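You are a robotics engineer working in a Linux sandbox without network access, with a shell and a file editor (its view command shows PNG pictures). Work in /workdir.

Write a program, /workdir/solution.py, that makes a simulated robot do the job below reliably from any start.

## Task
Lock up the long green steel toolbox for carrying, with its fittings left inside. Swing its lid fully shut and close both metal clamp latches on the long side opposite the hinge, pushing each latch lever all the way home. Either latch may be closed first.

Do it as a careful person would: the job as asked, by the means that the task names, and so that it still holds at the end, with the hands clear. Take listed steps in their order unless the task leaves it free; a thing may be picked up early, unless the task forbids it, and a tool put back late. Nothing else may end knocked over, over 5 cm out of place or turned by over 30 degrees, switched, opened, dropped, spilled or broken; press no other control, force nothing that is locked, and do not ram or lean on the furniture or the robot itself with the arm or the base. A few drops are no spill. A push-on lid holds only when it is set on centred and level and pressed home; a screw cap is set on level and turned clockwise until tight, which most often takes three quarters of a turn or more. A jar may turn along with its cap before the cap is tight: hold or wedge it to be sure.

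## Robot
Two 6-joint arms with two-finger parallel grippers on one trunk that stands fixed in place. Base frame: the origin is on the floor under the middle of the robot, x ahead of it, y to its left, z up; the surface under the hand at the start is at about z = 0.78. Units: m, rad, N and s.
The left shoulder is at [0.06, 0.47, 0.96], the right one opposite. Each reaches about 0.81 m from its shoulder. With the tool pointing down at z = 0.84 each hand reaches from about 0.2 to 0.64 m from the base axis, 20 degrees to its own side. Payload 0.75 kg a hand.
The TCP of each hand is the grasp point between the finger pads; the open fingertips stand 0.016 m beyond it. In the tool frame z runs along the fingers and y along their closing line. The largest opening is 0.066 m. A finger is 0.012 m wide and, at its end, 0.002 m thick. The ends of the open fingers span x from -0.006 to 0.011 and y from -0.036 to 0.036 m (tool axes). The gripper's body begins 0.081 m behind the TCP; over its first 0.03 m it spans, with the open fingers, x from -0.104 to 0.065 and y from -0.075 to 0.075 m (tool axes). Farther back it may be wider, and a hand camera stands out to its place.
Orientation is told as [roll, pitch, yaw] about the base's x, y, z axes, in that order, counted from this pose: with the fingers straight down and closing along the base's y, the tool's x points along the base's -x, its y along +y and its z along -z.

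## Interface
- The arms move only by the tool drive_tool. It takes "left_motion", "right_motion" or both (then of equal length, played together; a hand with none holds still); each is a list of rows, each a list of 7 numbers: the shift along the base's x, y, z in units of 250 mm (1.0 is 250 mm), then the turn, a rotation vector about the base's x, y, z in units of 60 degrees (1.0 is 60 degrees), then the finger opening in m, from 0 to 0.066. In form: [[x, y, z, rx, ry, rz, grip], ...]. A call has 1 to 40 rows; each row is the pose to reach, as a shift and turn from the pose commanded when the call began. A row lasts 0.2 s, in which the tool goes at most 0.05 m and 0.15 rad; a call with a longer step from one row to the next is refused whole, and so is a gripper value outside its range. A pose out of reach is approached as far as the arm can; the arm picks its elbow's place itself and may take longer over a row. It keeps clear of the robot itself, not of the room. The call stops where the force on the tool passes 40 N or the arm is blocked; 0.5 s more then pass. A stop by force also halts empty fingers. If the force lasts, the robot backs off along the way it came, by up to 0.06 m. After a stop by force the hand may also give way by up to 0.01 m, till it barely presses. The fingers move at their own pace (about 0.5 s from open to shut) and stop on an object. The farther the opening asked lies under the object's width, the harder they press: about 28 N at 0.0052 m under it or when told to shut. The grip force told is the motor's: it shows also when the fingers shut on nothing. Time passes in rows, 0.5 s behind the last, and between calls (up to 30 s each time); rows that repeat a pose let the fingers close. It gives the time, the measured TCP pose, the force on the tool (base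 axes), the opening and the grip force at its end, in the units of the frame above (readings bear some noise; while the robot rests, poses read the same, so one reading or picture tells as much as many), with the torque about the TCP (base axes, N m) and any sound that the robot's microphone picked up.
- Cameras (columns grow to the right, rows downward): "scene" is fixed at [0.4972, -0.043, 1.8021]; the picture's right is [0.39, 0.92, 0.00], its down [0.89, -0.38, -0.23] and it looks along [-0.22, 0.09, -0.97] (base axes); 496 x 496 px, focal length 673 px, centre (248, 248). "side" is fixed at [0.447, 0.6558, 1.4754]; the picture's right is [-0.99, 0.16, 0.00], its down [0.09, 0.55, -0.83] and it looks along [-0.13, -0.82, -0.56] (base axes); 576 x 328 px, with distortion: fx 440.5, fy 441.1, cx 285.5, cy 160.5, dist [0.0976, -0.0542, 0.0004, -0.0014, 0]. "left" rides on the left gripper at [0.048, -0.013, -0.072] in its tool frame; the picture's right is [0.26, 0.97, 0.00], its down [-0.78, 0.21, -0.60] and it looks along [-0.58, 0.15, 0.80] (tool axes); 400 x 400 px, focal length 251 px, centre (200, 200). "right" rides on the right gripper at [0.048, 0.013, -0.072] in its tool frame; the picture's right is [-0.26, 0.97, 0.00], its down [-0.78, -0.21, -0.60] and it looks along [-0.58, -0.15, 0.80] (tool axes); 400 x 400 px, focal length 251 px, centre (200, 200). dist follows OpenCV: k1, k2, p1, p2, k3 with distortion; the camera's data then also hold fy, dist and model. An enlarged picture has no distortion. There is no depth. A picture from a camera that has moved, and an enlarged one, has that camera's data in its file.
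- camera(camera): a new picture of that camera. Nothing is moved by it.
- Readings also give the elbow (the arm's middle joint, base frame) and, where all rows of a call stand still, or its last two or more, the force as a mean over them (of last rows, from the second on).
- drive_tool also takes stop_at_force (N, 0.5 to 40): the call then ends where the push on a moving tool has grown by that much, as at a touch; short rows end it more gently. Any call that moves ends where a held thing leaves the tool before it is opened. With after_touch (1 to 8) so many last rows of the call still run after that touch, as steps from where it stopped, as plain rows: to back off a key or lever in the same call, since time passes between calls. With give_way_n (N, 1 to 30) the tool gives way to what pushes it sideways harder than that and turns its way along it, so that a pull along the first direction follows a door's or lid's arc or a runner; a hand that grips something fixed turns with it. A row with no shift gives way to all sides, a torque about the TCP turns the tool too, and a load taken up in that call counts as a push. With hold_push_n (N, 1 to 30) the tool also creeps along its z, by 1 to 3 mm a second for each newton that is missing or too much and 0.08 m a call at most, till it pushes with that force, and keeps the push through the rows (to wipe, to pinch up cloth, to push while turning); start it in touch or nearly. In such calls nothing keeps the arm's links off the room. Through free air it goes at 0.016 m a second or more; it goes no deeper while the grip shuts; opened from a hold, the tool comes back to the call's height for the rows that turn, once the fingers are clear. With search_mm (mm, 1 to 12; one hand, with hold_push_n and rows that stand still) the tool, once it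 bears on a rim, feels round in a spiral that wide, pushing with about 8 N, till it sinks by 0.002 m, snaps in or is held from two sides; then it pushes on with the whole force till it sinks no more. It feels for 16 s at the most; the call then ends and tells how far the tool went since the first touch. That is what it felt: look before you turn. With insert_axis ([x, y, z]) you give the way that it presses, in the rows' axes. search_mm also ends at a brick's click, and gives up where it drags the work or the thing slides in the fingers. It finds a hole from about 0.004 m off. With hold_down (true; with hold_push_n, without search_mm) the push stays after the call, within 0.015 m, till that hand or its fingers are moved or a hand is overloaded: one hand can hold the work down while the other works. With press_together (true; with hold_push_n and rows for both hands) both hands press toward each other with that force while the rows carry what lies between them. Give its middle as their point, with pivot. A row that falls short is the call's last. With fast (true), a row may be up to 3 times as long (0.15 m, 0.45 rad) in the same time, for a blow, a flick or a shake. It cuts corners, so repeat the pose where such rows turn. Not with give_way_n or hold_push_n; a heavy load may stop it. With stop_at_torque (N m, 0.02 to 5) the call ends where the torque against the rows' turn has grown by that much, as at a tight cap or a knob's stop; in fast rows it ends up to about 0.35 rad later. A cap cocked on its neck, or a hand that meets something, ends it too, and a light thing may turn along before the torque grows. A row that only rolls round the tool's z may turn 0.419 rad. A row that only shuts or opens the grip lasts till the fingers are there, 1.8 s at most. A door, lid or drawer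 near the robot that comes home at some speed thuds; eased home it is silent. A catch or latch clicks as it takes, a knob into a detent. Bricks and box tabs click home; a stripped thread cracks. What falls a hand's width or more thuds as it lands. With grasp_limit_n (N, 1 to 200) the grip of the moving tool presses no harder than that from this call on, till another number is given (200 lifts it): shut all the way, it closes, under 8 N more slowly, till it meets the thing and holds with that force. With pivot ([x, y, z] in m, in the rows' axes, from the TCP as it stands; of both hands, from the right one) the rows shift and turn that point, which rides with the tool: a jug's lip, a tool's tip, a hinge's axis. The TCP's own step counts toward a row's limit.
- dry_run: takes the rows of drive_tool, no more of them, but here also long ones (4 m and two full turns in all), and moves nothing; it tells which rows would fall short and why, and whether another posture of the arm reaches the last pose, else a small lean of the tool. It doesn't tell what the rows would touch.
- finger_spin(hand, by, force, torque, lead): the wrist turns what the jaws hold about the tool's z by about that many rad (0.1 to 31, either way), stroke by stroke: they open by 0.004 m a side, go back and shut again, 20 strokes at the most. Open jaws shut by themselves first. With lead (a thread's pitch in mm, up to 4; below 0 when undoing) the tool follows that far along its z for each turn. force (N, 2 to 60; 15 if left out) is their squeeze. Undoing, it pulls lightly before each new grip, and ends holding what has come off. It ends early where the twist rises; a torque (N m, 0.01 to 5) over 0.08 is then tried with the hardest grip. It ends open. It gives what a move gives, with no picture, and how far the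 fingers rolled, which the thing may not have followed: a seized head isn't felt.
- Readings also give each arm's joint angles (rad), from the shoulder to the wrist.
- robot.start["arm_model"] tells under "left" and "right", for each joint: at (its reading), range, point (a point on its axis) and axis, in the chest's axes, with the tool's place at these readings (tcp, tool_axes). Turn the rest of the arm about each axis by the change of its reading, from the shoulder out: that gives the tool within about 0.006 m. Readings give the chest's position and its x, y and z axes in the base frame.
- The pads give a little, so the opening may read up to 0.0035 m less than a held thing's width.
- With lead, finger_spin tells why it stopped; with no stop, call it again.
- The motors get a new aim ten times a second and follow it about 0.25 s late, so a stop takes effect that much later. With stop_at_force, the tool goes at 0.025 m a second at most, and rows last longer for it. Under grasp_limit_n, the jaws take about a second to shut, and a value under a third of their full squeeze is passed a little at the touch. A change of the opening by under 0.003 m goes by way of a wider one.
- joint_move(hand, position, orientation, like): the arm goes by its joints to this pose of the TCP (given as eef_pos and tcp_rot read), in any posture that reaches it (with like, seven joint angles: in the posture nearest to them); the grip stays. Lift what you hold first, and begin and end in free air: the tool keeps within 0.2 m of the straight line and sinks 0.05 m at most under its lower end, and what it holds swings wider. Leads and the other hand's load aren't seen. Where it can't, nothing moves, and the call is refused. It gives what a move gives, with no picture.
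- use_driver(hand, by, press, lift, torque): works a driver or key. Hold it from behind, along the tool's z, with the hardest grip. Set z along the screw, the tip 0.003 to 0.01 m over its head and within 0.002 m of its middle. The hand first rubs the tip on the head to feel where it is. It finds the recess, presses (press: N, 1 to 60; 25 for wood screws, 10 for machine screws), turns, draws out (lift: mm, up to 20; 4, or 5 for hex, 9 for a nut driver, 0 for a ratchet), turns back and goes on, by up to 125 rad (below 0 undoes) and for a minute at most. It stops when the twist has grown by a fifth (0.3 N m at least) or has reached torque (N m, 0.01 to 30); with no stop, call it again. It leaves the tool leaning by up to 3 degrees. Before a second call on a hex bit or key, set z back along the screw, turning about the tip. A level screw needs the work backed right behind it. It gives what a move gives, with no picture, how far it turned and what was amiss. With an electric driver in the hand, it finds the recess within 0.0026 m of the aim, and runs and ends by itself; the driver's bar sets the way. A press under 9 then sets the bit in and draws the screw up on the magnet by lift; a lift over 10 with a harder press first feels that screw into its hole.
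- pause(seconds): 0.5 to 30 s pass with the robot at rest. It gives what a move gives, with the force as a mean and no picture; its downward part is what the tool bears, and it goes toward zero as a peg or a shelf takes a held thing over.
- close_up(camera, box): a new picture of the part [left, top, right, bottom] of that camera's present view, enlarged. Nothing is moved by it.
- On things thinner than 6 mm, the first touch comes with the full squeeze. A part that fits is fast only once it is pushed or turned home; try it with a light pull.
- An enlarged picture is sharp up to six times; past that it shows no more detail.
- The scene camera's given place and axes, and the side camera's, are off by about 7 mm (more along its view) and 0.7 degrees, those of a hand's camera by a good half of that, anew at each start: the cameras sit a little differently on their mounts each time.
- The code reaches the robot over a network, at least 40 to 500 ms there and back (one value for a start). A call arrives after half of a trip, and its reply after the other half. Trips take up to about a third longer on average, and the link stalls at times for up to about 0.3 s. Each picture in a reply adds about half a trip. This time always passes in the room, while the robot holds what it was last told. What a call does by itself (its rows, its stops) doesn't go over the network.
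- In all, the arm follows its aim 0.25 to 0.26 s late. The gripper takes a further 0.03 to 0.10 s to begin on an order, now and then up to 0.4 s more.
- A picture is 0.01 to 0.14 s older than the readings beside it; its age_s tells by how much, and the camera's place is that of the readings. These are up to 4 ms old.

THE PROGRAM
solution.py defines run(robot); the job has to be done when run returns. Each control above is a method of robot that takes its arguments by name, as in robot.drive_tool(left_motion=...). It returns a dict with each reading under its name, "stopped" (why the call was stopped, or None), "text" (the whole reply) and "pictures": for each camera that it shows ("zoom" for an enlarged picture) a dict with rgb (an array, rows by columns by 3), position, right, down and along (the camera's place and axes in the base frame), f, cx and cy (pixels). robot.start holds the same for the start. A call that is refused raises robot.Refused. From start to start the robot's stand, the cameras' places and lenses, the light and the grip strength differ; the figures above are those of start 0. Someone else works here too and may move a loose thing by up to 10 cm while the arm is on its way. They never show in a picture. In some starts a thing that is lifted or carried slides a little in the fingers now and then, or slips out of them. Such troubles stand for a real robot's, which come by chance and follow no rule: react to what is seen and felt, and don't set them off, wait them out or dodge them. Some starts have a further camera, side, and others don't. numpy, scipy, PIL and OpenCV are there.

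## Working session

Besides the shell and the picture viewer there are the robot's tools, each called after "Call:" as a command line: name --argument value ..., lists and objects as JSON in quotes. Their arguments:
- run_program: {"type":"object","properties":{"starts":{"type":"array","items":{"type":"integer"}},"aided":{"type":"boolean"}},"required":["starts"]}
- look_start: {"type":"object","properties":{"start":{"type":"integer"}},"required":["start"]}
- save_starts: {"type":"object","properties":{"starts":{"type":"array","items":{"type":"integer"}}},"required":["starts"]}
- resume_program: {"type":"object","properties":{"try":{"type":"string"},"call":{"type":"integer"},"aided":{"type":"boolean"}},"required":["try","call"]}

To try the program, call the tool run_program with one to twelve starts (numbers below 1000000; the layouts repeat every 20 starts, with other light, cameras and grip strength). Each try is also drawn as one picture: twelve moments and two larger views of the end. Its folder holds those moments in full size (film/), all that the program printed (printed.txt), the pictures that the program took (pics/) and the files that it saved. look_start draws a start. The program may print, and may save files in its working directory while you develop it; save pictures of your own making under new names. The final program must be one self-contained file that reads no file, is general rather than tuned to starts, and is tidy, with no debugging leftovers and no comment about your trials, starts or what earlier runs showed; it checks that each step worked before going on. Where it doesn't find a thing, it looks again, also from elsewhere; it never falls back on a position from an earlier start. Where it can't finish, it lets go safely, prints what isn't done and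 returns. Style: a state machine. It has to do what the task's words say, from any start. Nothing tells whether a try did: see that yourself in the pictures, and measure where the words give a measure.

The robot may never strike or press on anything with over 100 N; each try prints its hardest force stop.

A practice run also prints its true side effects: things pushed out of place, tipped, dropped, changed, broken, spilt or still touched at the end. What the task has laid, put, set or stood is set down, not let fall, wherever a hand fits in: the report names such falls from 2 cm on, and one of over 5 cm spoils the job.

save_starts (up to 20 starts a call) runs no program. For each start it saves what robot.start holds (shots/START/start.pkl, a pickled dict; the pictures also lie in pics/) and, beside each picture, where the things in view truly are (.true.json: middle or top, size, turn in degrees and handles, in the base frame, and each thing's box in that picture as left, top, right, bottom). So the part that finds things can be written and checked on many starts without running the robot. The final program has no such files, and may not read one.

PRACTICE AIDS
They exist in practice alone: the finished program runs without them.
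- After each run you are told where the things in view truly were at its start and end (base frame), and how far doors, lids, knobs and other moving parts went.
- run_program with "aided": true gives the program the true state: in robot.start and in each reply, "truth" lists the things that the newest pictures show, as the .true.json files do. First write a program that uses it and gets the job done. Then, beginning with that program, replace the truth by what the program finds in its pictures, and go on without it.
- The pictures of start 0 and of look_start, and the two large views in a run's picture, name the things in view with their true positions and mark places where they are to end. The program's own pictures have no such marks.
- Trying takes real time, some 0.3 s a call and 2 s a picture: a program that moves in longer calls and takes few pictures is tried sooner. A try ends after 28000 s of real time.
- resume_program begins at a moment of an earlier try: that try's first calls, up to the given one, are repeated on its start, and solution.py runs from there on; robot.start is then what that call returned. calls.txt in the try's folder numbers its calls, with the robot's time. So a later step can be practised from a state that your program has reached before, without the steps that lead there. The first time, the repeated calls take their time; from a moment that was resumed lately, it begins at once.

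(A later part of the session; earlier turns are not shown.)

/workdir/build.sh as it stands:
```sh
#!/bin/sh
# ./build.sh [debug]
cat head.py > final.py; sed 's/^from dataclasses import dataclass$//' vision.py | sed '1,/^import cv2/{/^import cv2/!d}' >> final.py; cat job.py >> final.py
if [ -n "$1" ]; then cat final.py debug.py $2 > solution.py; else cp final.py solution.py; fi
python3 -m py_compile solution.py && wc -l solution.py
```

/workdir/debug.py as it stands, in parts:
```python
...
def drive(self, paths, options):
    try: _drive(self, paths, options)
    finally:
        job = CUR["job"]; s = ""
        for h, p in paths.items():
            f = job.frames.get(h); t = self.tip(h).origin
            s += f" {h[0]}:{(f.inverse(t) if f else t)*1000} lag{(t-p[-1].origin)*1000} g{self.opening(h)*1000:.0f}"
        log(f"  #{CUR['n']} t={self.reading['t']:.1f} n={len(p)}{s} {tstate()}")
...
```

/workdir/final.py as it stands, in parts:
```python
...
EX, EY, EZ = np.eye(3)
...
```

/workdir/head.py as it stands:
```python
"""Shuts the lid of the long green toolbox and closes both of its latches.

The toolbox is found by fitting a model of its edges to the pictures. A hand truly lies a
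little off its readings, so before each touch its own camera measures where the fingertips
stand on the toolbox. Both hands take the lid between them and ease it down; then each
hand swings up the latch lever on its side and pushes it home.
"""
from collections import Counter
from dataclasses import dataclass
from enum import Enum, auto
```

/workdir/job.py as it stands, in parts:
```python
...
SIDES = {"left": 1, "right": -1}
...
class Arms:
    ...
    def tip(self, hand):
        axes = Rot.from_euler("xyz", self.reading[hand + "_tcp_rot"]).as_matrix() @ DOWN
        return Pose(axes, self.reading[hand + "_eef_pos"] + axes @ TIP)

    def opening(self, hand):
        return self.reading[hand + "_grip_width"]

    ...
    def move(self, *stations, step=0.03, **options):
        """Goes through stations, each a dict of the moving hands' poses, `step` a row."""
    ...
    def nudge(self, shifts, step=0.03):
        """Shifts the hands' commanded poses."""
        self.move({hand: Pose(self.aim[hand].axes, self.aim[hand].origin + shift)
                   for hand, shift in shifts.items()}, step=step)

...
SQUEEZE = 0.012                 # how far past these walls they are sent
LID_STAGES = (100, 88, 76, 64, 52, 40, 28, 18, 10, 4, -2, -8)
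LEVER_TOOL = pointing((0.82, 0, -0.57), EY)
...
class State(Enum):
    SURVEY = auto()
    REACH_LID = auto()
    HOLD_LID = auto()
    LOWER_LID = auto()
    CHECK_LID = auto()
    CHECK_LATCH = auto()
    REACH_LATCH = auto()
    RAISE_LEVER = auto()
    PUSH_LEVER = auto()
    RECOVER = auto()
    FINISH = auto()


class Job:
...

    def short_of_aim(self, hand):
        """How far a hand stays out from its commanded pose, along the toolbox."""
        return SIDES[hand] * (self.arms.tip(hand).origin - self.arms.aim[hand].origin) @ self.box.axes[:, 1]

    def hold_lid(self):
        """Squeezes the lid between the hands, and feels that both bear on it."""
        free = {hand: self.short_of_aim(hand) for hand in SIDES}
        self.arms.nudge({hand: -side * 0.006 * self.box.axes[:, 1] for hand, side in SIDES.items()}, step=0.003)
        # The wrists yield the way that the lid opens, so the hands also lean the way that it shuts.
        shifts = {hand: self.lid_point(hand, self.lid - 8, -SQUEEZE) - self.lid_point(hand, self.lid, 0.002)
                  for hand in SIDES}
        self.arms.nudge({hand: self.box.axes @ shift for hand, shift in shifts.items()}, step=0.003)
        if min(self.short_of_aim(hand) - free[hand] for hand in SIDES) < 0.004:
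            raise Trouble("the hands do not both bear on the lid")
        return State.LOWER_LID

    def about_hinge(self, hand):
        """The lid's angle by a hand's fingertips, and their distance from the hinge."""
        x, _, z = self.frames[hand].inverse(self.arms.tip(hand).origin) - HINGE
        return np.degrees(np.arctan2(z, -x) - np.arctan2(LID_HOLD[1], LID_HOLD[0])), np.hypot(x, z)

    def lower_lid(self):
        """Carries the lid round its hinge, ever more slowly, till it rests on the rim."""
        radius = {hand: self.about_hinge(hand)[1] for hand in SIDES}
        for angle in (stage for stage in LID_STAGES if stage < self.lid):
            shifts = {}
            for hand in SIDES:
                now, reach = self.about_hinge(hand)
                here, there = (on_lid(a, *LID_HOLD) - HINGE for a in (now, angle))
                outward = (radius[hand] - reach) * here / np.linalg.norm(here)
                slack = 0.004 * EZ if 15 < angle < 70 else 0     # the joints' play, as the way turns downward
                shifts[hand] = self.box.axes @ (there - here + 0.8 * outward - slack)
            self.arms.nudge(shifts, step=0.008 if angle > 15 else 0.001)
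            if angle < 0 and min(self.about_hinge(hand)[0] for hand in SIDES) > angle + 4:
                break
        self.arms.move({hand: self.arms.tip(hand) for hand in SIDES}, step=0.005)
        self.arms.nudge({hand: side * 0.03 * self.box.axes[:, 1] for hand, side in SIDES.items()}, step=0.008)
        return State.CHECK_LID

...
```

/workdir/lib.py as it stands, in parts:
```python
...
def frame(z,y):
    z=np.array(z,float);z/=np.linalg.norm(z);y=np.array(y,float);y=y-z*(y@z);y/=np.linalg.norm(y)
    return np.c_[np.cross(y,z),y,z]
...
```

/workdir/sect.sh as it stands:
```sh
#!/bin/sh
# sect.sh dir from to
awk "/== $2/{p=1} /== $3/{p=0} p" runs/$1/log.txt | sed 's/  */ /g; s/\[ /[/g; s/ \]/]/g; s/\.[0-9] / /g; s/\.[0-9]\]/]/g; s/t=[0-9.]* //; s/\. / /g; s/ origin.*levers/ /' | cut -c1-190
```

View /workdir/runs/016_start38/film.png

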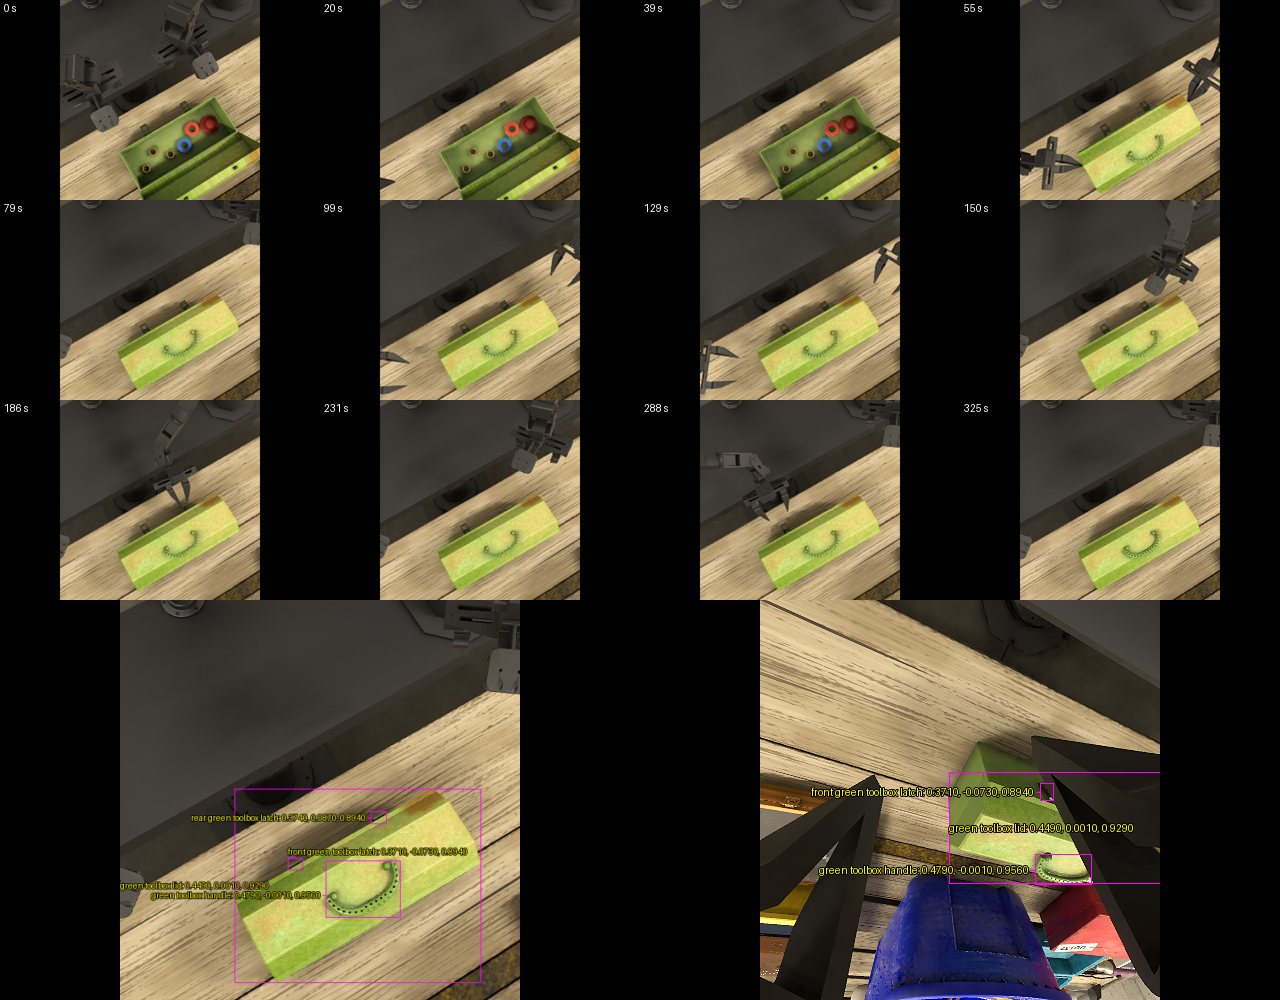

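Call:
run_program --starts '[38]' --aided true

```text
start 38: the program ran to its end; ended at 270 s after 115 calls; force stops 0; side effects: none; picture: runs/017_start38/film.png
truly, at the start (base frame, m): green toolbox lid middle [0.586, 0.0, 0.942], turned to 115.0 degrees (shut 0.0, open 115.0); front green toolbox latch middle [0.356, -0.075, 0.87], turned to 110.0 degrees (shut 0.0, open 110.0); rear green toolbox latch middle [0.356, 0.085, 0.87], turned to 110.0 degrees (shut 0.0, open 110.0); hip-roof toolbox middle [0.45, 0.0, 0.836], turned 0.0 degrees; thread tape spool middle [0.431, 0.075, 0.791], turned -1.0 degrees; toilet flapper middle [0.45, 0.14, 0.799], turned -1.0 degrees; compression nut middle [0.429, -0.09, 0.792], turned 19.0 degrees; thread tape spool middle [0.468, 0.02, 0.791], turned -1.0 degrees; compression nut middle [0.47, -0.14, 0.792], turned -1.0 degrees; compression nut middle [0.47, -0.04, 0.792], turned 39.0 degrees
truly, at the end (base frame, m): green toolbox lid middle [0.45, 0.001, 0.929], turned to -0.0 degrees (shut 0.0, open 115.0); front green toolbox latch middle [0.373, -0.074, 0.894], turned to 0.0 degrees (shut 0.0, open 110.0); rear green toolbox latch middle [0.375, 0.086, 0.894], turned to 0.0 degrees (shut 0.0, open 110.0); green toolbox handle middle [0.48, 0.0, 0.956], turned to 180.0 degrees (shut 0.0, open 180.0); toilet flapper middle [0.452, 0.141, 0.799], turned -1.0 degrees; compression nut middle [0.43, -0.089, 0.792], turned 19.0 degrees; thread tape spool middle [0.433, 0.076, 0.791], turned -1.0 degrees
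truly, parts that move: green toolbox lid turns from 0 (shut) to 115 (open) degrees: 115 at the start, -0 to 115 on the way, -0 at the end; front green toolbox latch turns from 0 (shut) to 110 (open) degrees: 110 at the start, -0 to 110 on the way, 0 at the end; rear green toolbox latch turns from 0 (shut) to 110 (open) degrees: 110 at the start, -0 to 110 on the way, 0 at the end; inner red case latch turns from 0 (shut) to 110 (open) degrees: 0 at the start, 0 to 0 on the way, 0 at the end; bit case lid turns from 0 (shut) to 100 (open) degrees: -0 at the start, -0 to -0 on the way, -0 at the end; red case lid turns from 0 (shut) to 100 (open) degrees: -0 at the start, -0 to -0 on the way, -0 at the end; outer red case latch turns from 0 (shut) to 110 (open) degrees: 0 at the start, 0 to 0 on the way, 0 at the end; carton end flap turns from -70 (shut) to 40 (open) degrees: -0.1 at the start, -0.1 to -0.1 on the way, -0.1 at the end
Done: the lid is shut and both latches are closed.
```

```bash
cd /workdir && ./sect.sh 017_start38 hold_lid check_lid | sed 's/L=110 R=110 //; s/ g0//g' | cut -c1-150; for r in runs/013_* runs/012_*; do echo $r; ./sect.sh ${r#runs/} lower_lid check_lid | tail -7 | head -5 | sed 's/L=110.*//; s/ g0//g' | cut -c1-150; done
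```

```text
== hold_lid (call 18) lid=115 box=[0.45, 0.0, 0.836],0.0,0
 #19 n=3 l:[142 190 194] lag[-3 5 -2] r:[142 -190 198.] lag[-3 -5 -2] lid=115 box=[0.45, 0.0, 0.836],0.0,0
 #20 n=7 l:[143 190 192] lag[9 20 -13] r:[144 -190 195] lag[10 -19 -13] lid=115 box=[0.45, 0.0, 0.836],0.0,0
== lower_lid (call 20) lid=115 box=[0.45, 0.0, 0.836],0.0,0
 #21 n=4 l:[117 190 204] lag[9 19 -18] r:[120 -190 208.] lag[12 -19 -17] lid=102 box=[0.449, 0.0, 0.836],0.0,0
 #22 n=4 l:[95 189 212] lag[10 18 -22] r:[97 -190 217] lag[12 -19 -19] lid=89 box=[0.448, 0.0, 0.836],0.0,0
 #23 n=3 l:[73 188 217] lag[10 17 -22] r:[74 -190 221] lag[13 -20 -20] lid=77 box=[0.448, 0.0, 0.836],0.0,0
 #24 n=3 l:[51 188 216] lag[11 17 -18] r:[51 -191 219] lag[13 -20 -16] lid=65 box=[0.448, 0.0, 0.836],0.0,0
 #25 n=4 l:[30 188 210] lag[11 17 -15] r:[29 -190 214] lag[14 -19 -11] lid=52 box=[0.448, 0.0, 0.836],0.0,0
 #26 n=4 l:[8 188 196.] lag[10 17 -14] r:[7 -190 201] lag[12 -19 -8] lid=38 box=[0.448, 0.001, 0.836],0.0,0
 #27 n=4 l:[-8 189 180] lag[8 18 -15] r:[-8 -190 186] lag[12 -19 -5] lid=25 box=[0.448, 0.001, 0.836],0.0,0
 #28 n=3 l:[-18 189 168] lag[8 18 -12] r:[-20 -190 175.] lag[13 -19 1] lid=17 box=[0.447, 0.001, 0.836],0.0,0
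 #29 n=18 l:[-25 189 160] lag[7 19 -9] r:[-27 -189 161] lag[13 -19 4.] lid=8 box=[0.446, 0.001, 0.836],0.0,0
 #30 n=15 l:[-30 190 152] lag[7 19 -3] r:[-32 -189 148.] lag[13 -18 3] lid=0 box=[0.446, 0.001, 0.836],0.0,0
 #31 n=17 l:[-27 191 149] lag[12 20 10] r:[-32 -190 141] lag[16 -19 8] lid=-0 box=[0.447, 0.0, 0.836],-1.0,0
 #32 n=27 l:[-30 192 125] lag[16 21 11] r:[-37 -189 126.] lag[15 -18 9] lid=-0 box=[0.447, 0.0, 0.836],-1.0,0
 #33 n=6 l:[-35 194 120] lag[-4 2 -4] r:[-40 -192 121] lag[-3 -3 -4] lid=-0 box=[0.446, 0.0, 0.836],-1.0,0
 #34 n=4 l:[-32 225 122] lag[-1 2 -3.] r:[-40 -220 119] lag[-2 -1 -6] lid=-0 box=[0.446, 0.0, 0.836],-1.0,0
runs/013_start20
 #28 n=3 l:[-17 190 166] lag[11 17 6] r:[-16 -189 164.] lag[9 -18 -21] lid=11 
 #29 n=13 l:[-23 189 154] lag[12 17 4] r:[-23 -189 157] lag[8 -18 -20] lid=2 
 #30 n=13 l:[-26 189 149] lag[13 17 8] r:[-26 -190 156.] lag[10 -19 -10.] lid=-0 
 #31 n=22 l:[-29 189 137] lag[14 17 10] r:[-27 -191 155.] lag[14 -19 9] lid=-0 
 #32 n=32 l:[-33 189 126] lag[13 16 13] r:[-31 -191 128] lag[16 -20 14.] lid=-0 
runs/013_start23
 #28 n=3 l:[-19 187 169] lag[6 15 -2] r:[-20 -188 173] lag[10 -17 -5] lid=23 
 #29 n=17 l:[-26 187 161] lag[7 15 1] r:[-26 -188 166] lag[11 -17 2] lid=18 
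 #30 n=20 l:[-32 188 145] lag[5 16 -0] r:[-32 -188 150] lag[10 -16 4] lid=9 
 #31 n=14 l:[-35 188 134] lag[5 16 -2] r:[-34 -187 137] lag[11 -16 5] lid=2 
 #32 n=13 l:[-35 188 129] lag[5 16 1] r:[-34 -188 130] lag[12 -16 11] lid=-0 
runs/013_start24
 #28 n=3 l:[-20 190 171] lag[11 18 -9] r:[-12 -187 164] lag[7 -15 -4] lid=18 
 #29 n=15 l:[-28 190 166] lag[10 18 -1] r:[-18 -187 159] lag[7 -15 2] lid=15 
 #30 n=19 l:[-34 191 150] lag[9 18 0] r:[-23 -188 144] lag[7 -15 4] lid=6 
 #31 n=14 l:[-35 191 139] lag[9 18 3] r:[-24 -188 134] lag[7 -15 5] lid=-0 
 #32 n=15 l:[-32 191 138] lag[14 19 16.] r:[-22 -189 130] lag[11 -16 13] lid=-0 
runs/013_start27
 #28 n=3 l:[-21 190 171] lag[9 18 -13.] r:[-16 -191 168] lag[10 -18 6] lid=19 
 #29 n=15 l:[-27 190 165] lag[9 18 -5] r:[-22 -190 156.] lag[11 -17 6] lid=11 
 #30 n=19 l:[-31 191 151] lag[10 19 -2] r:[-27 -190 141] lag[10 -17 2] lid=3 
 #31 n=15 l:[-33 191 145] lag[12 19 5] r:[-29 -190 135] lag[10 -17 3] lid=-0 
 #32 n=21 l:[-32 192 135] lag[17 20 15] r:[-28 -190 130] lag[13 -17 10] lid=-0 
runs/013_start28
 #28 n=3 l:[-20 191 174] lag[13 20 -3] r:[-16 -190 172.] lag[9 -18 -4] lid=19 
 #29 n=18 l:[-28 190 164] lag[12 20 2] r:[-23 -190 162] lag[10 -18 1] lid=12 
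 #30 n=18 l:[-33 190 146] lag[10 20 1] r:[-27 -191 144] lag[10 -18 0] lid=2 
 #31 n=11 l:[-34 190 142] lag[11 19 7] r:[-28 -191 140] lag[12 -19 6] lid=-0 
 #32 n=18 l:[-32 190 131] lag[16 19 13] r:[-28 -191 128] lag[15 -19 11] lid=-0 
runs/013_start29
 #27 n=3 l:[-20 190 175] lag[11 19 2] r:[-19 -190 171] lag[12 -20 -16] lid=21 
 #28 n=19 l:[-27 189 164] lag[11 17 8] r:[-28 -191 162] lag[11 -21 -11] lid=14 
 #29 n=18 l:[-33 188 148] lag[10 16 9.] r:[-31 -193 150] lag[11 -23 -8] lid=4 
 #30 n=15 l:[-34 187 139] lag[11 15 11] r:[-32 -194 142] lag[12 -24 -2] lid=-0 
 #31 n=18 l:[-33 187 128] lag[14 16 14] r:[-31 -193 142.] lag[17 -23 14] lid=-0 
runs/012_start22
 #27 n=3 l:[-19 190 176] lag[13 19 2] r:[-14 -190 169.] lag[9 -18 -8] lid=19 
 #28 n=20 l:[-27 190 159] lag[13 19 4] r:[-23 -190 159] lag[7 -18 -3] lid=9 
 #29 n=15 l:[-32 190 146] lag[12 19 2] r:[-25 -191 146] lag[8 -19 -1] lid=1 
 #30 n=13 l:[-33 190 143] lag[15 19 9] r:[-24 -192 143] lag[13 -20 7] lid=-0 
 #31 n=22 l:[-35 190 126] lag[16 20 10] r:[-26 -193 126] lag[16 -21 10] lid=-0 
runs/012_start23
 #28 n=3 l:[-18 187 170] lag[7 15 -2] r:[-19 -188 174] lag[11 -17 -5.] lid=23 
 #29 n=18 l:[-26 187 161] lag[7 15 0] r:[-27 -188 166] lag[11 -17 2] lid=17 
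 #30 n=19 l:[-32 188 145] lag[5 16 -1] r:[-32 -188 150] lag[11 -16 5] lid=9 
 #31 n=14 l:[-34 189 134] lag[5 17 -2] r:[-35 -188 137] lag[11 -16 6] lid=2 
 #32 n=13 l:[-34 189 131.] lag[7 17 3] r:[-34 -188 130] lag[13 -16 11] lid=-0 
runs/012_start24
 #27 n=3 l:[-19 192 173] lag[15 21 -8] r:[-17 -189 170] lag[9 -17 -6] lid=20 
 #28 n=17 l:[-29 192 166] lag[13 21 -1] r:[-24 -189 163] lag[9 -18 0] lid=15 
 #29 n=19 l:[-35 192 151] lag[11 21 1] r:[-29 -189 148] lag[9 -18 2] lid=6 
 #30 n=14 l:[-35 192 139] lag[12 20 3] r:[-31 -190 137] lag[9 -18 3] lid=-0 
 #31 n=15 l:[-34 193 139] lag[16 21 17] r:[-29 -191 135] lag[14 -19 15] lid=-0 
runs/012_start25
 #27 n=3 l:[-17 189 170] lag[7 17 -11] r:[-19 -190 175] lag[13 -20 2] lid=19 
 #28 n=19 l:[-25 190 162] lag[7 18 -5] r:[-26 -190 162] lag[14 -19 7] lid=11 
 #29 n=17 l:[-29 190 147] lag[7 19 -4] r:[-32 -189 146] lag[12 -19 6] lid=1 
 #30 n=13 l:[-29 191 144] lag[10 19 4] r:[-33 -189 142] lag[14 -18 12] lid=-0 
 #31 n=21 l:[-28 191 133] lag[16 20 13] r:[-33 -190 125] lag[16 -19 12] lid=-0 
```

```bash
cd /workdir && python3 - <<'EOF'
s=open('job.py').read()
def rep(a,b):
    global s
    assert s.count(a)==1,a
    s=s.replace(a,b)
rep("18, 10, 4, -2, -8)","18, 10, 4)")
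rep("    LOWER_LID = auto()\n","    LOWER_LID = auto()\n    SEAT_LID = auto()\n")
rep('''    def short_of_aim(self, hand):
        """How far a hand stays out from its commanded pose, along the toolbox."""
        return SIDES[hand] * (self.arms.tip(hand).origin - self.arms.aim[hand].origin) @ self.box.axes[:, 1]
''','''    def short_of_aim(self, hand, way):
        """How far a hand stays behind its commanded pose, going that way in the toolbox's frame."""
        return (self.arms.aim[hand].origin - self.arms.tip(hand).origin) @ self.box.axes @ way
''')
rep("free = {hand: self.short_of_aim(hand) for hand in SIDES}","free = {hand: self.short_of_aim(hand, -side * EY) for hand, side in SIDES.items()}")
rep("if min(self.short_of_aim(hand) - free[hand] for hand in SIDES) < 0.004:","if min(self.short_of_aim(hand, -side * EY) - free[hand] for hand, side in SIDES.items()) < FELT:")
rep("LID_STAGES =","FELT = 0.004                    # a hand that falls behind by this much more has met something\nLID_STAGES =")
rep('"""Carries the lid round its hinge, ever more slowly, till it rests on the rim."""','"""Carries the lid round its hinge, ever more slowly, till it is just over the rim."""')
rep('''            if angle < 0 and min(self.about_hinge(hand)[0] for hand in SIDES) > angle + 4:
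                break
        self.arms.move({hand: self.arms.tip''','''        return State.SEAT_LID

    def seat_lid(self):
        """Eases the lid down till both hands feel it rest, or have gone past where it must, and lets go."""
        free = {hand: self.short_of_aim(hand, -EZ) for hand in SIDES}
        for _ in range(6):
            self.arms.nudge(dict.fromkeys(SIDES, self.box.axes @ (-0.001, 0, -0.005)), step=0.001)
            if all(self.short_of_aim(hand, -EZ) - free[hand] > FELT or self.about_hinge(hand)[0] < -7
                   for hand in SIDES):
                break
        self.arms.move({hand: self.arms.tip''')
open('job.py','w').write(s)
s=open('debug.py').read()
s=s.replace("g{self.opening(h)*1000:.0f}\"","g{self.opening(h)*1000:.0f} F{np.linalg.norm(self.reading[h+'_wrist_force']):.0f}\"")
open('debug.py','w').write(s)
EOF
./build.sh debug; cat summ.py | head -30
```

```text
902 solution.py
import sys,re,glob,numpy as np
for d in sorted(glob.glob(f'runs/{sys.argv[1]}_start*'),key=lambda x:int(x.split('start')[1])):
    try: L=open(d+'/log.txt').read().split('\n')
    except FileNotFoundError: print(d,'no log');continue
    st=[l.split()[1] for l in L if l.startswith('==')]
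    ab={'survey':'S','reach_lid':'Rl','hold_lid':'H','lower_lid':'Lo','check_lid':'Cl','check_latch':'C','reach_latch':'R','raise_lever':'U','push_lever':'P','recover':'REC','finish':'F'}
    looks=[(float(m[1]),float(m[2]),np.linalg.norm([float(x) for x in m[3].split()])) for l in L for m in [re.search(r'score (\d+) sup ([\d.]+) change \[(.*?)\]',l)] if m]
    box=[[float(x) for x in m[1].split(',')]+[float(m[2]),float(m[3])] for l in L for m in [re.search(r'box=\[(.*?)\],([-\d.]+),([\d.]+)',l)] if m]
    ev=[];cur=''
    for l in L:
        if l.startswith('=='): cur=ab[l.split()[1]]
        if '!!' in l or 'EXC' in l: ev.append(cur+':'+re.sub(r"[\[\]'!]|heard: |; the commanded.*","",l).strip()[:70])
    lv=[]
    for i,l in enumerate(L):
        m=re.search(r"look (\w+) .*levers \{(.*?)\}.*? L=(\S+) R=(\S+)",l)
        n=re.search(r"look (\w+) .*levers \{(.*?)\}",l)
        if n and i+1<len(L) and L[i+1].startswith(('== push','== reach_latch')) or n and any(x.startswith('== check_latch') for x in L[max(0,i-3):i]):
            a=re.search(n[1]+r"': ([\d.]+)",n[2])
            if a: lv.append(f"{n[1][0]}{float(a[1]):.0f}"+(f"/{float(m[3 if m[1]=='left' else 4]):.0f}" if m else ''))
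    aj=[re.sub(r'.*shut ','',l).replace(' ajar ','>') for l in L if 'ajar' in l and '3.0' in l]
    s=f"{d[5:]}: {' '.join(ab[x] for x in st)} | min score {min(x[0] for x in looks):.0f} sup {min(x[1] for x in looks):.2f} maxchg {max(x[2] for x in looks):.0f} | lev {' '.join(lv)} | ajar {aj}"
    if box:
        b=np.array(box);s+=f" | boxmax {np.abs(b[:,:2]-b[0,:2]).max(0)*1000} end {((b[-1,:2]-b[0,:2])*1000).round()} yaw {np.abs(b[:,3]).max():.0f} tilt {b[:,4].max():.0f}"
    print(s,'|',ev)
```

Call:
run_program --starts '[38,20,23,29]' --aided true

```text
start 38: the program ran to its end; ended at 257 s after 111 calls; force stops 0; side effects: none; picture: runs/018_start38/film.png
truly, at the start (base frame, m): green toolbox lid middle [0.586, 0.0, 0.942], turned to 115.0 degrees (shut 0.0, open 115.0); front green toolbox latch middle [0.356, -0.075, 0.87], turned to 110.0 degrees (shut 0.0, open 110.0); rear green toolbox latch middle [0.356, 0.085, 0.87], turned to 110.0 degrees (shut 0.0, open 110.0); hip-roof toolbox middle [0.45, 0.0, 0.836], turned 0.0 degrees; thread tape spool middle [0.431, 0.075, 0.791], turned -1.0 degrees; toilet flapper middle [0.45, 0.14, 0.799], turned -1.0 degrees; compression nut middle [0.429, -0.09, 0.792], turned 19.0 degrees; thread tape spool middle [0.468, 0.02, 0.791], turned -1.0 degrees; compression nut middle [0.47, -0.14, 0.792], turned -1.0 degrees; compression nut middle [0.47, -0.04, 0.792], turned 39.0 degrees
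truly, at the end (base frame, m): green toolbox lid middle [0.449, 0.003, 0.929], turned to -0.0 degrees (shut 0.0, open 115.0); front green toolbox latch middle [0.373, -0.072, 0.894], turned to 0.0 degrees (shut 0.0, open 110.0); rear green toolbox latch middle [0.373, 0.088, 0.894], turned to 0.0 degrees (shut 0.0, open 110.0); green toolbox handle middle [0.479, 0.002, 0.956], turned to 180.0 degrees (shut 0.0, open 180.0); toilet flapper middle [0.45, 0.143, 0.799], turned -1.0 degrees; compression nut middle [0.429, -0.087, 0.792], turned 19.0 degrees; thread tape spool middle [0.432, 0.078, 0.791], turned -1.0 degrees
truly, parts that move: green toolbox lid turns from 0 (shut) to 115 (open) degrees: 115 at the start, -0 to 115 on the way, -0 at the end; front green toolbox latch turns from 0 (shut) to 110 (open) degrees: 110 at the start, -0 to 110 on the way, 0 at the end; rear green toolbox latch turns from 0 (shut) to 110 (open) degrees: 110 at the start, -0 to 110 on the way, 0 at the end; inner red case latch turns from 0 (shut) to 110 (open) degrees: 0 at the start, 0 to 0 on the way, 0 at the end; bit case lid turns from 0 (shut) to 100 (open) degrees: -0 at the start, -0 to -0 on the way, -0 at the end; red case lid turns from 0 (shut) to 100 (open) degrees: -0 at the start, -0 to -0 on the way, -0 at the end; outer red case latch turns from 0 (shut) to 110 (open) degrees: 0 at the start, 0 to 0 on the way, 0 at the end; carton end flap turns from -70 (shut) to 40 (open) degrees: -0.1 at the start, -0.1 to -0.1 on the way, -0.1 at the end
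Done: the lid is shut and both latches are closed.

start 20: the program ran to its end; ended at 265 s after 116 calls; force stops 0; side effects: none; picture: runs/018_start20/film.png
truly, at the start (base frame, m): green toolbox lid middle [0.586, 0.05, 0.942], turned to 115.0 degrees (shut 0.0, open 115.0); front green toolbox latch middle [0.356, -0.025, 0.87], turned to 110.0 degrees (shut 0.0, open 110.0); rear green toolbox latch middle [0.356, 0.135, 0.87], turned to 110.0 degrees (shut 0.0, open 110.0); compression nut middle [0.429, -0.04, 0.792], turned 19.0 degrees; toilet flapper middle [0.45, 0.19, 0.799], turned -1.0 degrees; thread tape spool middle [0.431, 0.125, 0.791], turned -1.0 degrees; hip-roof toolbox middle [0.45, 0.05, 0.836], turned 0.0 degrees; compression nut middle [0.47, -0.09, 0.792], turned -1.0 degrees; compression nut middle [0.47, 0.01, 0.792], turned 39.0 degrees; thread tape spool middle [0.468, 0.07, 0.791], turned -1.0 degrees
truly, at the end (base frame, m): green toolbox lid middle [0.453, 0.046, 0.929], turned to -0.0 degrees (shut 0.0, open 115.0); front green toolbox latch middle [0.376, -0.029, 0.894], turned to 0.0 degrees (shut 0.0, open 110.0); rear green toolbox latch middle [0.377, 0.131, 0.894], turned to 0.0 degrees (shut 0.0, open 110.0); green toolbox handle middle [0.482, 0.045, 0.956], turned to 180.0 degrees (shut 0.0, open 180.0); toilet flapper middle [0.453, 0.186, 0.799], turned -1.0 degrees; thread tape spool middle [0.435, 0.121, 0.791], turned -1.0 degrees; hip-roof toolbox middle [0.453, 0.046, 0.836], turned 0.0 degrees; compression nut middle [0.432, -0.045, 0.792], turned 19.0 degrees
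truly, parts that move: green toolbox lid turns from 0 (shut) to 115 (open) degrees: 115 at the start, -0 to 115 on the way, -0 at the end; front green toolbox latch turns from 0 (shut) to 110 (open) degrees: 110 at the start, -0 to 110 on the way, 0 at the end; rear green toolbox latch turns from 0 (shut) to 110 (open) degrees: 110 at the start, -0 to 110 on the way, 0 at the end; inner red case latch turns from 0 (shut) to 110 (open) degrees: 0 at the start, 0 to 0 on the way, 0 at the end; bit case lid turns from 0 (shut) to 100 (open) degrees: -0 at the start, -0 to -0 on the way, -0 at the end; carton end flap turns from -70 (shut) to 40 (open) degrees: -0.1 at the start, -0.1 to -0.1 on the way, -0.1 at the end; red case lid turns from 0 (shut) to 100 (open) degrees: -0 at the start, -0 to -0 on the way, -0 at the end; carton bottom flap turns from -100 (shut) to 30 (open) degrees: 0.1 at the start, 0.1 to 0.1 on the way, 0.1 at the end
The right lever was let go early: stopped in row 1 (right hand): the held thing left the tool; the commanded pose is now the measured one
Done: the lid is shut and both latches are closed.

start 23: the program ran to its end; ended at 300 s after 117 calls; force stops 0; side effects: none; picture: runs/018_start23/film.png
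truly, at the start (base frame, m): green toolbox lid middle [0.586, 0.05, 0.942], turned to 115.0 degrees (shut 0.0, open 115.0); front green toolbox latch middle [0.356, -0.025, 0.87], turned to 110.0 degrees (shut 0.0, open 110.0); rear green toolbox latch middle [0.356, 0.135, 0.87], turned to 110.0 degrees (shut 0.0, open 110.0); thread tape spool middle [0.431, 0.125, 0.791], turned -1.0 degrees; hip-roof toolbox middle [0.45, 0.05, 0.836], turned 0.0 degrees; toilet flapper middle [0.45, 0.19, 0.799], turned -1.0 degrees; compression nut middle [0.429, -0.04, 0.792], turned 19.0 degrees; thread tape spool middle [0.468, 0.07, 0.791], turned -1.0 degrees; compression nut middle [0.47, -0.09, 0.792], turned -1.0 degrees; compression nut middle [0.47, 0.01, 0.792], turned 39.0 degrees
truly, at the end (base frame, m): green toolbox lid middle [0.451, 0.054, 0.929], turned to -0.0 degrees (shut 0.0, open 115.0); front green toolbox latch middle [0.376, -0.023, 0.894], turned to 0.0 degrees (shut 0.0, open 110.0); rear green toolbox latch middle [0.372, 0.137, 0.894], turned to 0.0 degrees (shut 0.0, open 110.0); green toolbox handle middle [0.48, 0.054, 0.956], turned to 180.0 degrees (shut 0.0, open 180.0); toilet flapper middle [0.448, 0.194, 0.799], turned 1.0 degrees; thread tape spool middle [0.431, 0.129, 0.791], turned 1.0 degrees; hip-roof toolbox middle [0.451, 0.054, 0.836], turned 1.0 degrees; compression nut middle [0.474, -0.086, 0.792], turned 1.0 degrees
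truly, parts that move: green toolbox lid turns from 0 (shut) to 115 (open) degrees: 115 at the start, -0 to 115 on the way, -0 at the end; front green toolbox latch turns from 0 (shut) to 110 (open) degrees: 110 at the start, -0 to 110 on the way, 0 at the end; rear green toolbox latch turns from 0 (shut) to 110 (open) degrees: 110 at the start, 0 to 110 on the way, 0 at the end; inner red case latch turns from 0 (shut) to 110 (open) degrees: 0 at the start, 0 to 0 on the way, 0 at the end; bit case latch turns from 0 (shut) to 100 (open) degrees: -0 at the start, -0 to -0 on the way, -0 at the end; bit case lid turns from 0 (shut) to 100 (open) degrees: -0 at the start, -0 to -0 on the way, -0 at the end; red case lid turns from 0 (shut) to 100 (open) degrees: -0 at the start, -0 to -0 on the way, -0 at the end; carton bottom flap turns from -100 (shut) to 30 (open) degrees: 0.1 at the start, 0.1 to 0.1 on the way, 0.1 at the end
Done: the lid is shut and both latches are closed.

start 29: the program ran to its end; ended at 275 s after 118 calls; force stops 0; side effects: none; picture: runs/018_start29/film.png
truly, at the start (base frame, m): green toolbox lid middle [0.586, 0.05, 0.942], turned to 115.0 degrees (shut 0.0, open 115.0); front green toolbox latch middle [0.356, -0.025, 0.87], turned to 110.0 degrees (shut 0.0, open 110.0); rear green toolbox latch middle [0.356, 0.135, 0.87], turned to 110.0 degrees (shut 0.0, open 110.0); thread tape spool middle [0.431, 0.125, 0.791], turned -1.0 degrees; toilet flapper middle [0.45, 0.19, 0.799], turned -1.0 degrees; hip-roof toolbox middle [0.45, 0.05, 0.836], turned 0.0 degrees; compression nut middle [0.429, -0.04, 0.792], turned 19.0 degrees; compression nut middle [0.47, -0.09, 0.792], turned -1.0 degrees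; thread tape spool middle [0.468, 0.07, 0.791], turned -1.0 degrees; compression nut middle [0.47, 0.01, 0.792], turned 39.0 degrees
truly, at the end (base frame, m): green toolbox lid middle [0.45, 0.046, 0.929], turned to -0.0 degrees (shut 0.0, open 115.0); front green toolbox latch middle [0.375, -0.03, 0.894], turned to 0.0 degrees (shut 0.0, open 110.0); rear green toolbox latch middle [0.373, 0.13, 0.894], turned to 0.0 degrees (shut 0.0, open 110.0); green toolbox handle middle [0.48, 0.045, 0.956], turned to 180.0 degrees (shut 0.0, open 180.0); toilet flapper middle [0.449, 0.186, 0.799], turned 0.0 degrees; thread tape spool middle [0.431, 0.12, 0.791], turned 0.0 degrees; compression nut middle [0.472, -0.094, 0.792], turned 0.0 degrees; hip-roof toolbox middle [0.451, 0.046, 0.836], turned 1.0 degrees; bit case latch middle [0.592, -0.411, 0.825], turned to -0.0 degrees (shut 0.0, open 100.0)
truly, parts that move: green toolbox lid turns from 0 (shut) to 115 (open) degrees: 115 at the start, -0 to 115 on the way, -0 at the end; front green toolbox latch turns from 0 (shut) to 110 (open) degrees: 110 at the start, -0 to 110 on the way, 0 at the end; rear green toolbox latch turns from 0 (shut) to 110 (open) degrees: 110 at the start, -0 to 110 on the way, 0 at the end; bit case latch turns from 0 (shut) to 100 (open) degrees: -0 at the start, -0 to -0 on the way, -0 at the end; inner red case latch turns from 0 (shut) to 110 (open) degrees: 0 at the start, 0 to 0 on the way, 0 at the end; bit case lid turns from 0 (shut) to 100 (open) degrees: -0 at the start, -0 to -0 on the way, -0 at the end; red case lid turns from 0 (shut) to 100 (open) degrees: -0 at the start, -0 to -0 on the way, -0 at the end; carton bottom flap turns from -100 (shut) to 30 (open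) degrees: 0.1 at the start, 0.1 to 0.1 on the way, 0.1 at the end
Done: the lid is shut and both latches are closed.
```

```bash
cd /workdir && sed -i "s/'lower_lid':'Lo',/'lower_lid':'Lo','seat_lid':'Se',/" summ.py && python3 summ.py 018 | cut -c1-250; for r in runs/018_*; do echo $r; ./sect.sh ${r#runs/} lower_lid check_lid | tail -n +10 | sed 's/L=110.*//; s/ g0//g' | cut -c1-130; done
```

```text
018_start20: S Rl H Lo Se Cl S C R U P C C R U P C C F | min score 61 sup 0.81 maxchg 37 | lev l105/110 l60/59 l0/0 r110/110 r30/31 r0/0 | ajar ['105/0.81>72'] | boxmax [3. 5.] end [ 3. -4.] yaw 1 tilt 0 | ['P:click', 'P:click']
018_start23: S Rl H Lo Se Cl S C R U P C C R U P C C F | min score 77 sup 0.75 maxchg 17 | lev l105/110 l55/53 l0/0 r105/110 r60/58 r0/0 | ajar ['85/0.81>73'] | boxmax [5. 4.] end [1. 4.] yaw 1 tilt 0 | ['P:click', 'P:click']
018_start29: S Rl H Lo Se Cl S C R U P C C R U P C C F | min score 66 sup 0.69 maxchg 22 | lev l105/110 l60/59 l0/0 r105/110 r60/59 r0/0 | ajar ['110/0.82>79'] | boxmax [7. 5.] end [ 1. -4.] yaw 1 tilt 0 | ['P:click', 'P:click']
018_start38: S Rl H Lo Se Cl S C R U P C C R U P C C F | min score 64 sup 0.78 maxchg 37 | lev l110/110 l45/46 l0/0 r110/110 r55/56 r0/0 | ajar ['107/0.81>91'] | boxmax [3. 3.] end [0. 3.] yaw 1 tilt 0 | ['P:click', 'P:click']
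runs/018_start20
 #29 n=14 l:[-23 188 154] lag[11 16 4.] F15 r:[-22 -187 157] lag[7 -17 -15] F16 lid=3 
 #30 n=14 l:[-26 188 148] lag[12 16 6] F17 r:[-25 -188 155] lag[8 -17 -5] F11 lid=-0 
== seat_lid (call 30) lid=-0 
 #31 n=6 l:[-26 188 146] lag[13 16 10.] F20 r:[-25 -188 155] lag[9 -17 -0] F12 lid=-0 
 #32 n=6 l:[-27 188 141] lag[13 16 9] F20 r:[-25 -188 155] lag[10 -18 4] F17 lid=-0 
 #33 n=6 l:[-27 188 137] lag[14 16 10] F21 r:[-24 -188 155] lag[11 -18 9] F20 lid=-0 
 #34 n=6 l:[-28 189 132] lag[14 16 11.] F19 r:[-24 -188 155] lag[12 -18 14] F23 lid=-0 
 #35 n=6 l:[-32 190 129] lag[-3 0 -3] F4 r:[-28 -191 150] lag[-3 -3 -4] F5 lid=-0 
 #36 n=4 l:[-30 219 126] lag[-2 -0 -6] F16 r:[-27 -220 147] lag[-2 -1 -8.] F16 lid=-0 
runs/018_start23
 #29 n=19 l:[-25 188 161.] lag[7 15 2] F13 r:[-26 -188 167] lag[12 -17 2] F15 lid=17 
 #30 n=21 l:[-31 188 144] lag[6 16 -0] F17 r:[-32 -188 150] lag[11 -16 4] F14 lid=7 
== seat_lid (call 30) lid=7 
 #31 n=6 l:[-32 188 138] lag[6 16 -0] F16 r:[-33 -188 144] lag[11 -16 4] F18 lid=4 
 #32 n=6 l:[-34 188 133] lag[5 16 -0] F15 r:[-34 -188 139] lag[10 -16 4] F17 lid=2 
 #33 n=6 l:[-34 188 130] lag[6 16 0] F16 r:[-35 -188 135] lag[11 -16 5] F19 lid=-0 
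 #34 n=6 l:[-34 188 130.] lag[7 16 5] F21 r:[-35 -188 135] lag[12 -16 10] F24 lid=-0 
 #35 n=5 l:[-39 189 128.] lag[-5 1 -1] F5 r:[-38 -190 131] lag[-3 -2 -4.] F5 lid=-0 
 #36 n=4 l:[-36 218 127] lag[-2 -0 -2] F13 r:[-38 -219 128] lag[-3 -1 -7] F16 lid=-0 
runs/018_start29
 #28 n=18 l:[-28 189 165] lag[12 18 8] F22 r:[-28 -193 162] lag[11 -22 -11] F17 lid=14 
 #29 n=18 l:[-34 188 149] lag[11 16 9] F23 r:[-31 -194 150] lag[11 -23 -8] F19 lid=5 
== seat_lid (call 29) lid=5 
 #30 n=6 l:[-36 188 144] lag[10 16 9] F23 r:[-33 -194 145] lag[11 -24 -9.] F19 lid=2 
 #31 n=6 l:[-36 187 139] lag[10 16 9.] F23 r:[-34 -194 140] lag[11 -24 -8] F18 lid=-0 
 #32 n=6 l:[-35 187 137] lag[12 16 12] F23 r:[-33 -194 140] lag[12 -24 -3] F21 lid=-0 
 #33 n=6 l:[-35 187 134] lag[13 16 13] F23 r:[-33 -194 140] lag[14 -24 1] F24 lid=-0 
 #34 n=6 l:[-40 189 130] lag[-4 1 -4] F7 r:[-38 -197 135] lag[-4 -2 -4] F8 lid=-0 
 #35 n=4 l:[-38 218 130] lag[-2 0 -3] F14 r:[-36 -226 133] lag[-3 -1 -7.] F16 lid=-0 
runs/018_start38
 #28 n=17 l:[-23 189 161] lag[8 18 -9] F16 r:[-28 -190 161] lag[13 -18 4] F16 lid=8 
 #29 n=17 l:[-28 190 153] lag[8 19 -1] F15 r:[-33 -189 147] lag[13 -18 3] F18 lid=-0 
== seat_lid (call 29) lid=-0 
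 #30 n=6 l:[-27 190 153] lag[9 19 3.] F19 r:[-33 -189 147] lag[14 -18 8] F20 lid=-0 
 #31 n=5 l:[-32 192 149] lag[-4 2 -3] F5 r:[-37 -191 143] lag[-3 -2 -4] F7 lid=-0 
 #32 n=4 l:[-29 222 148] lag[-1 1 -4] F15 r:[-35 -221 140] lag[-2 -1 -6] F13 lid=-0 
```

```bash
cd /workdir && ./build.sh && cmp solution.py final.py && cp final.py final_v4.py && cp job.py job_v4.py && awk 'length>120{print FNR": "length}' solution.py; grep -n -i -E "practice|truth|debug|trial|inject" solution.py; md5sum solution.py
```

```text
829 solution.py
b412524da607e2d208c1a04067813b7a  solution.py
```

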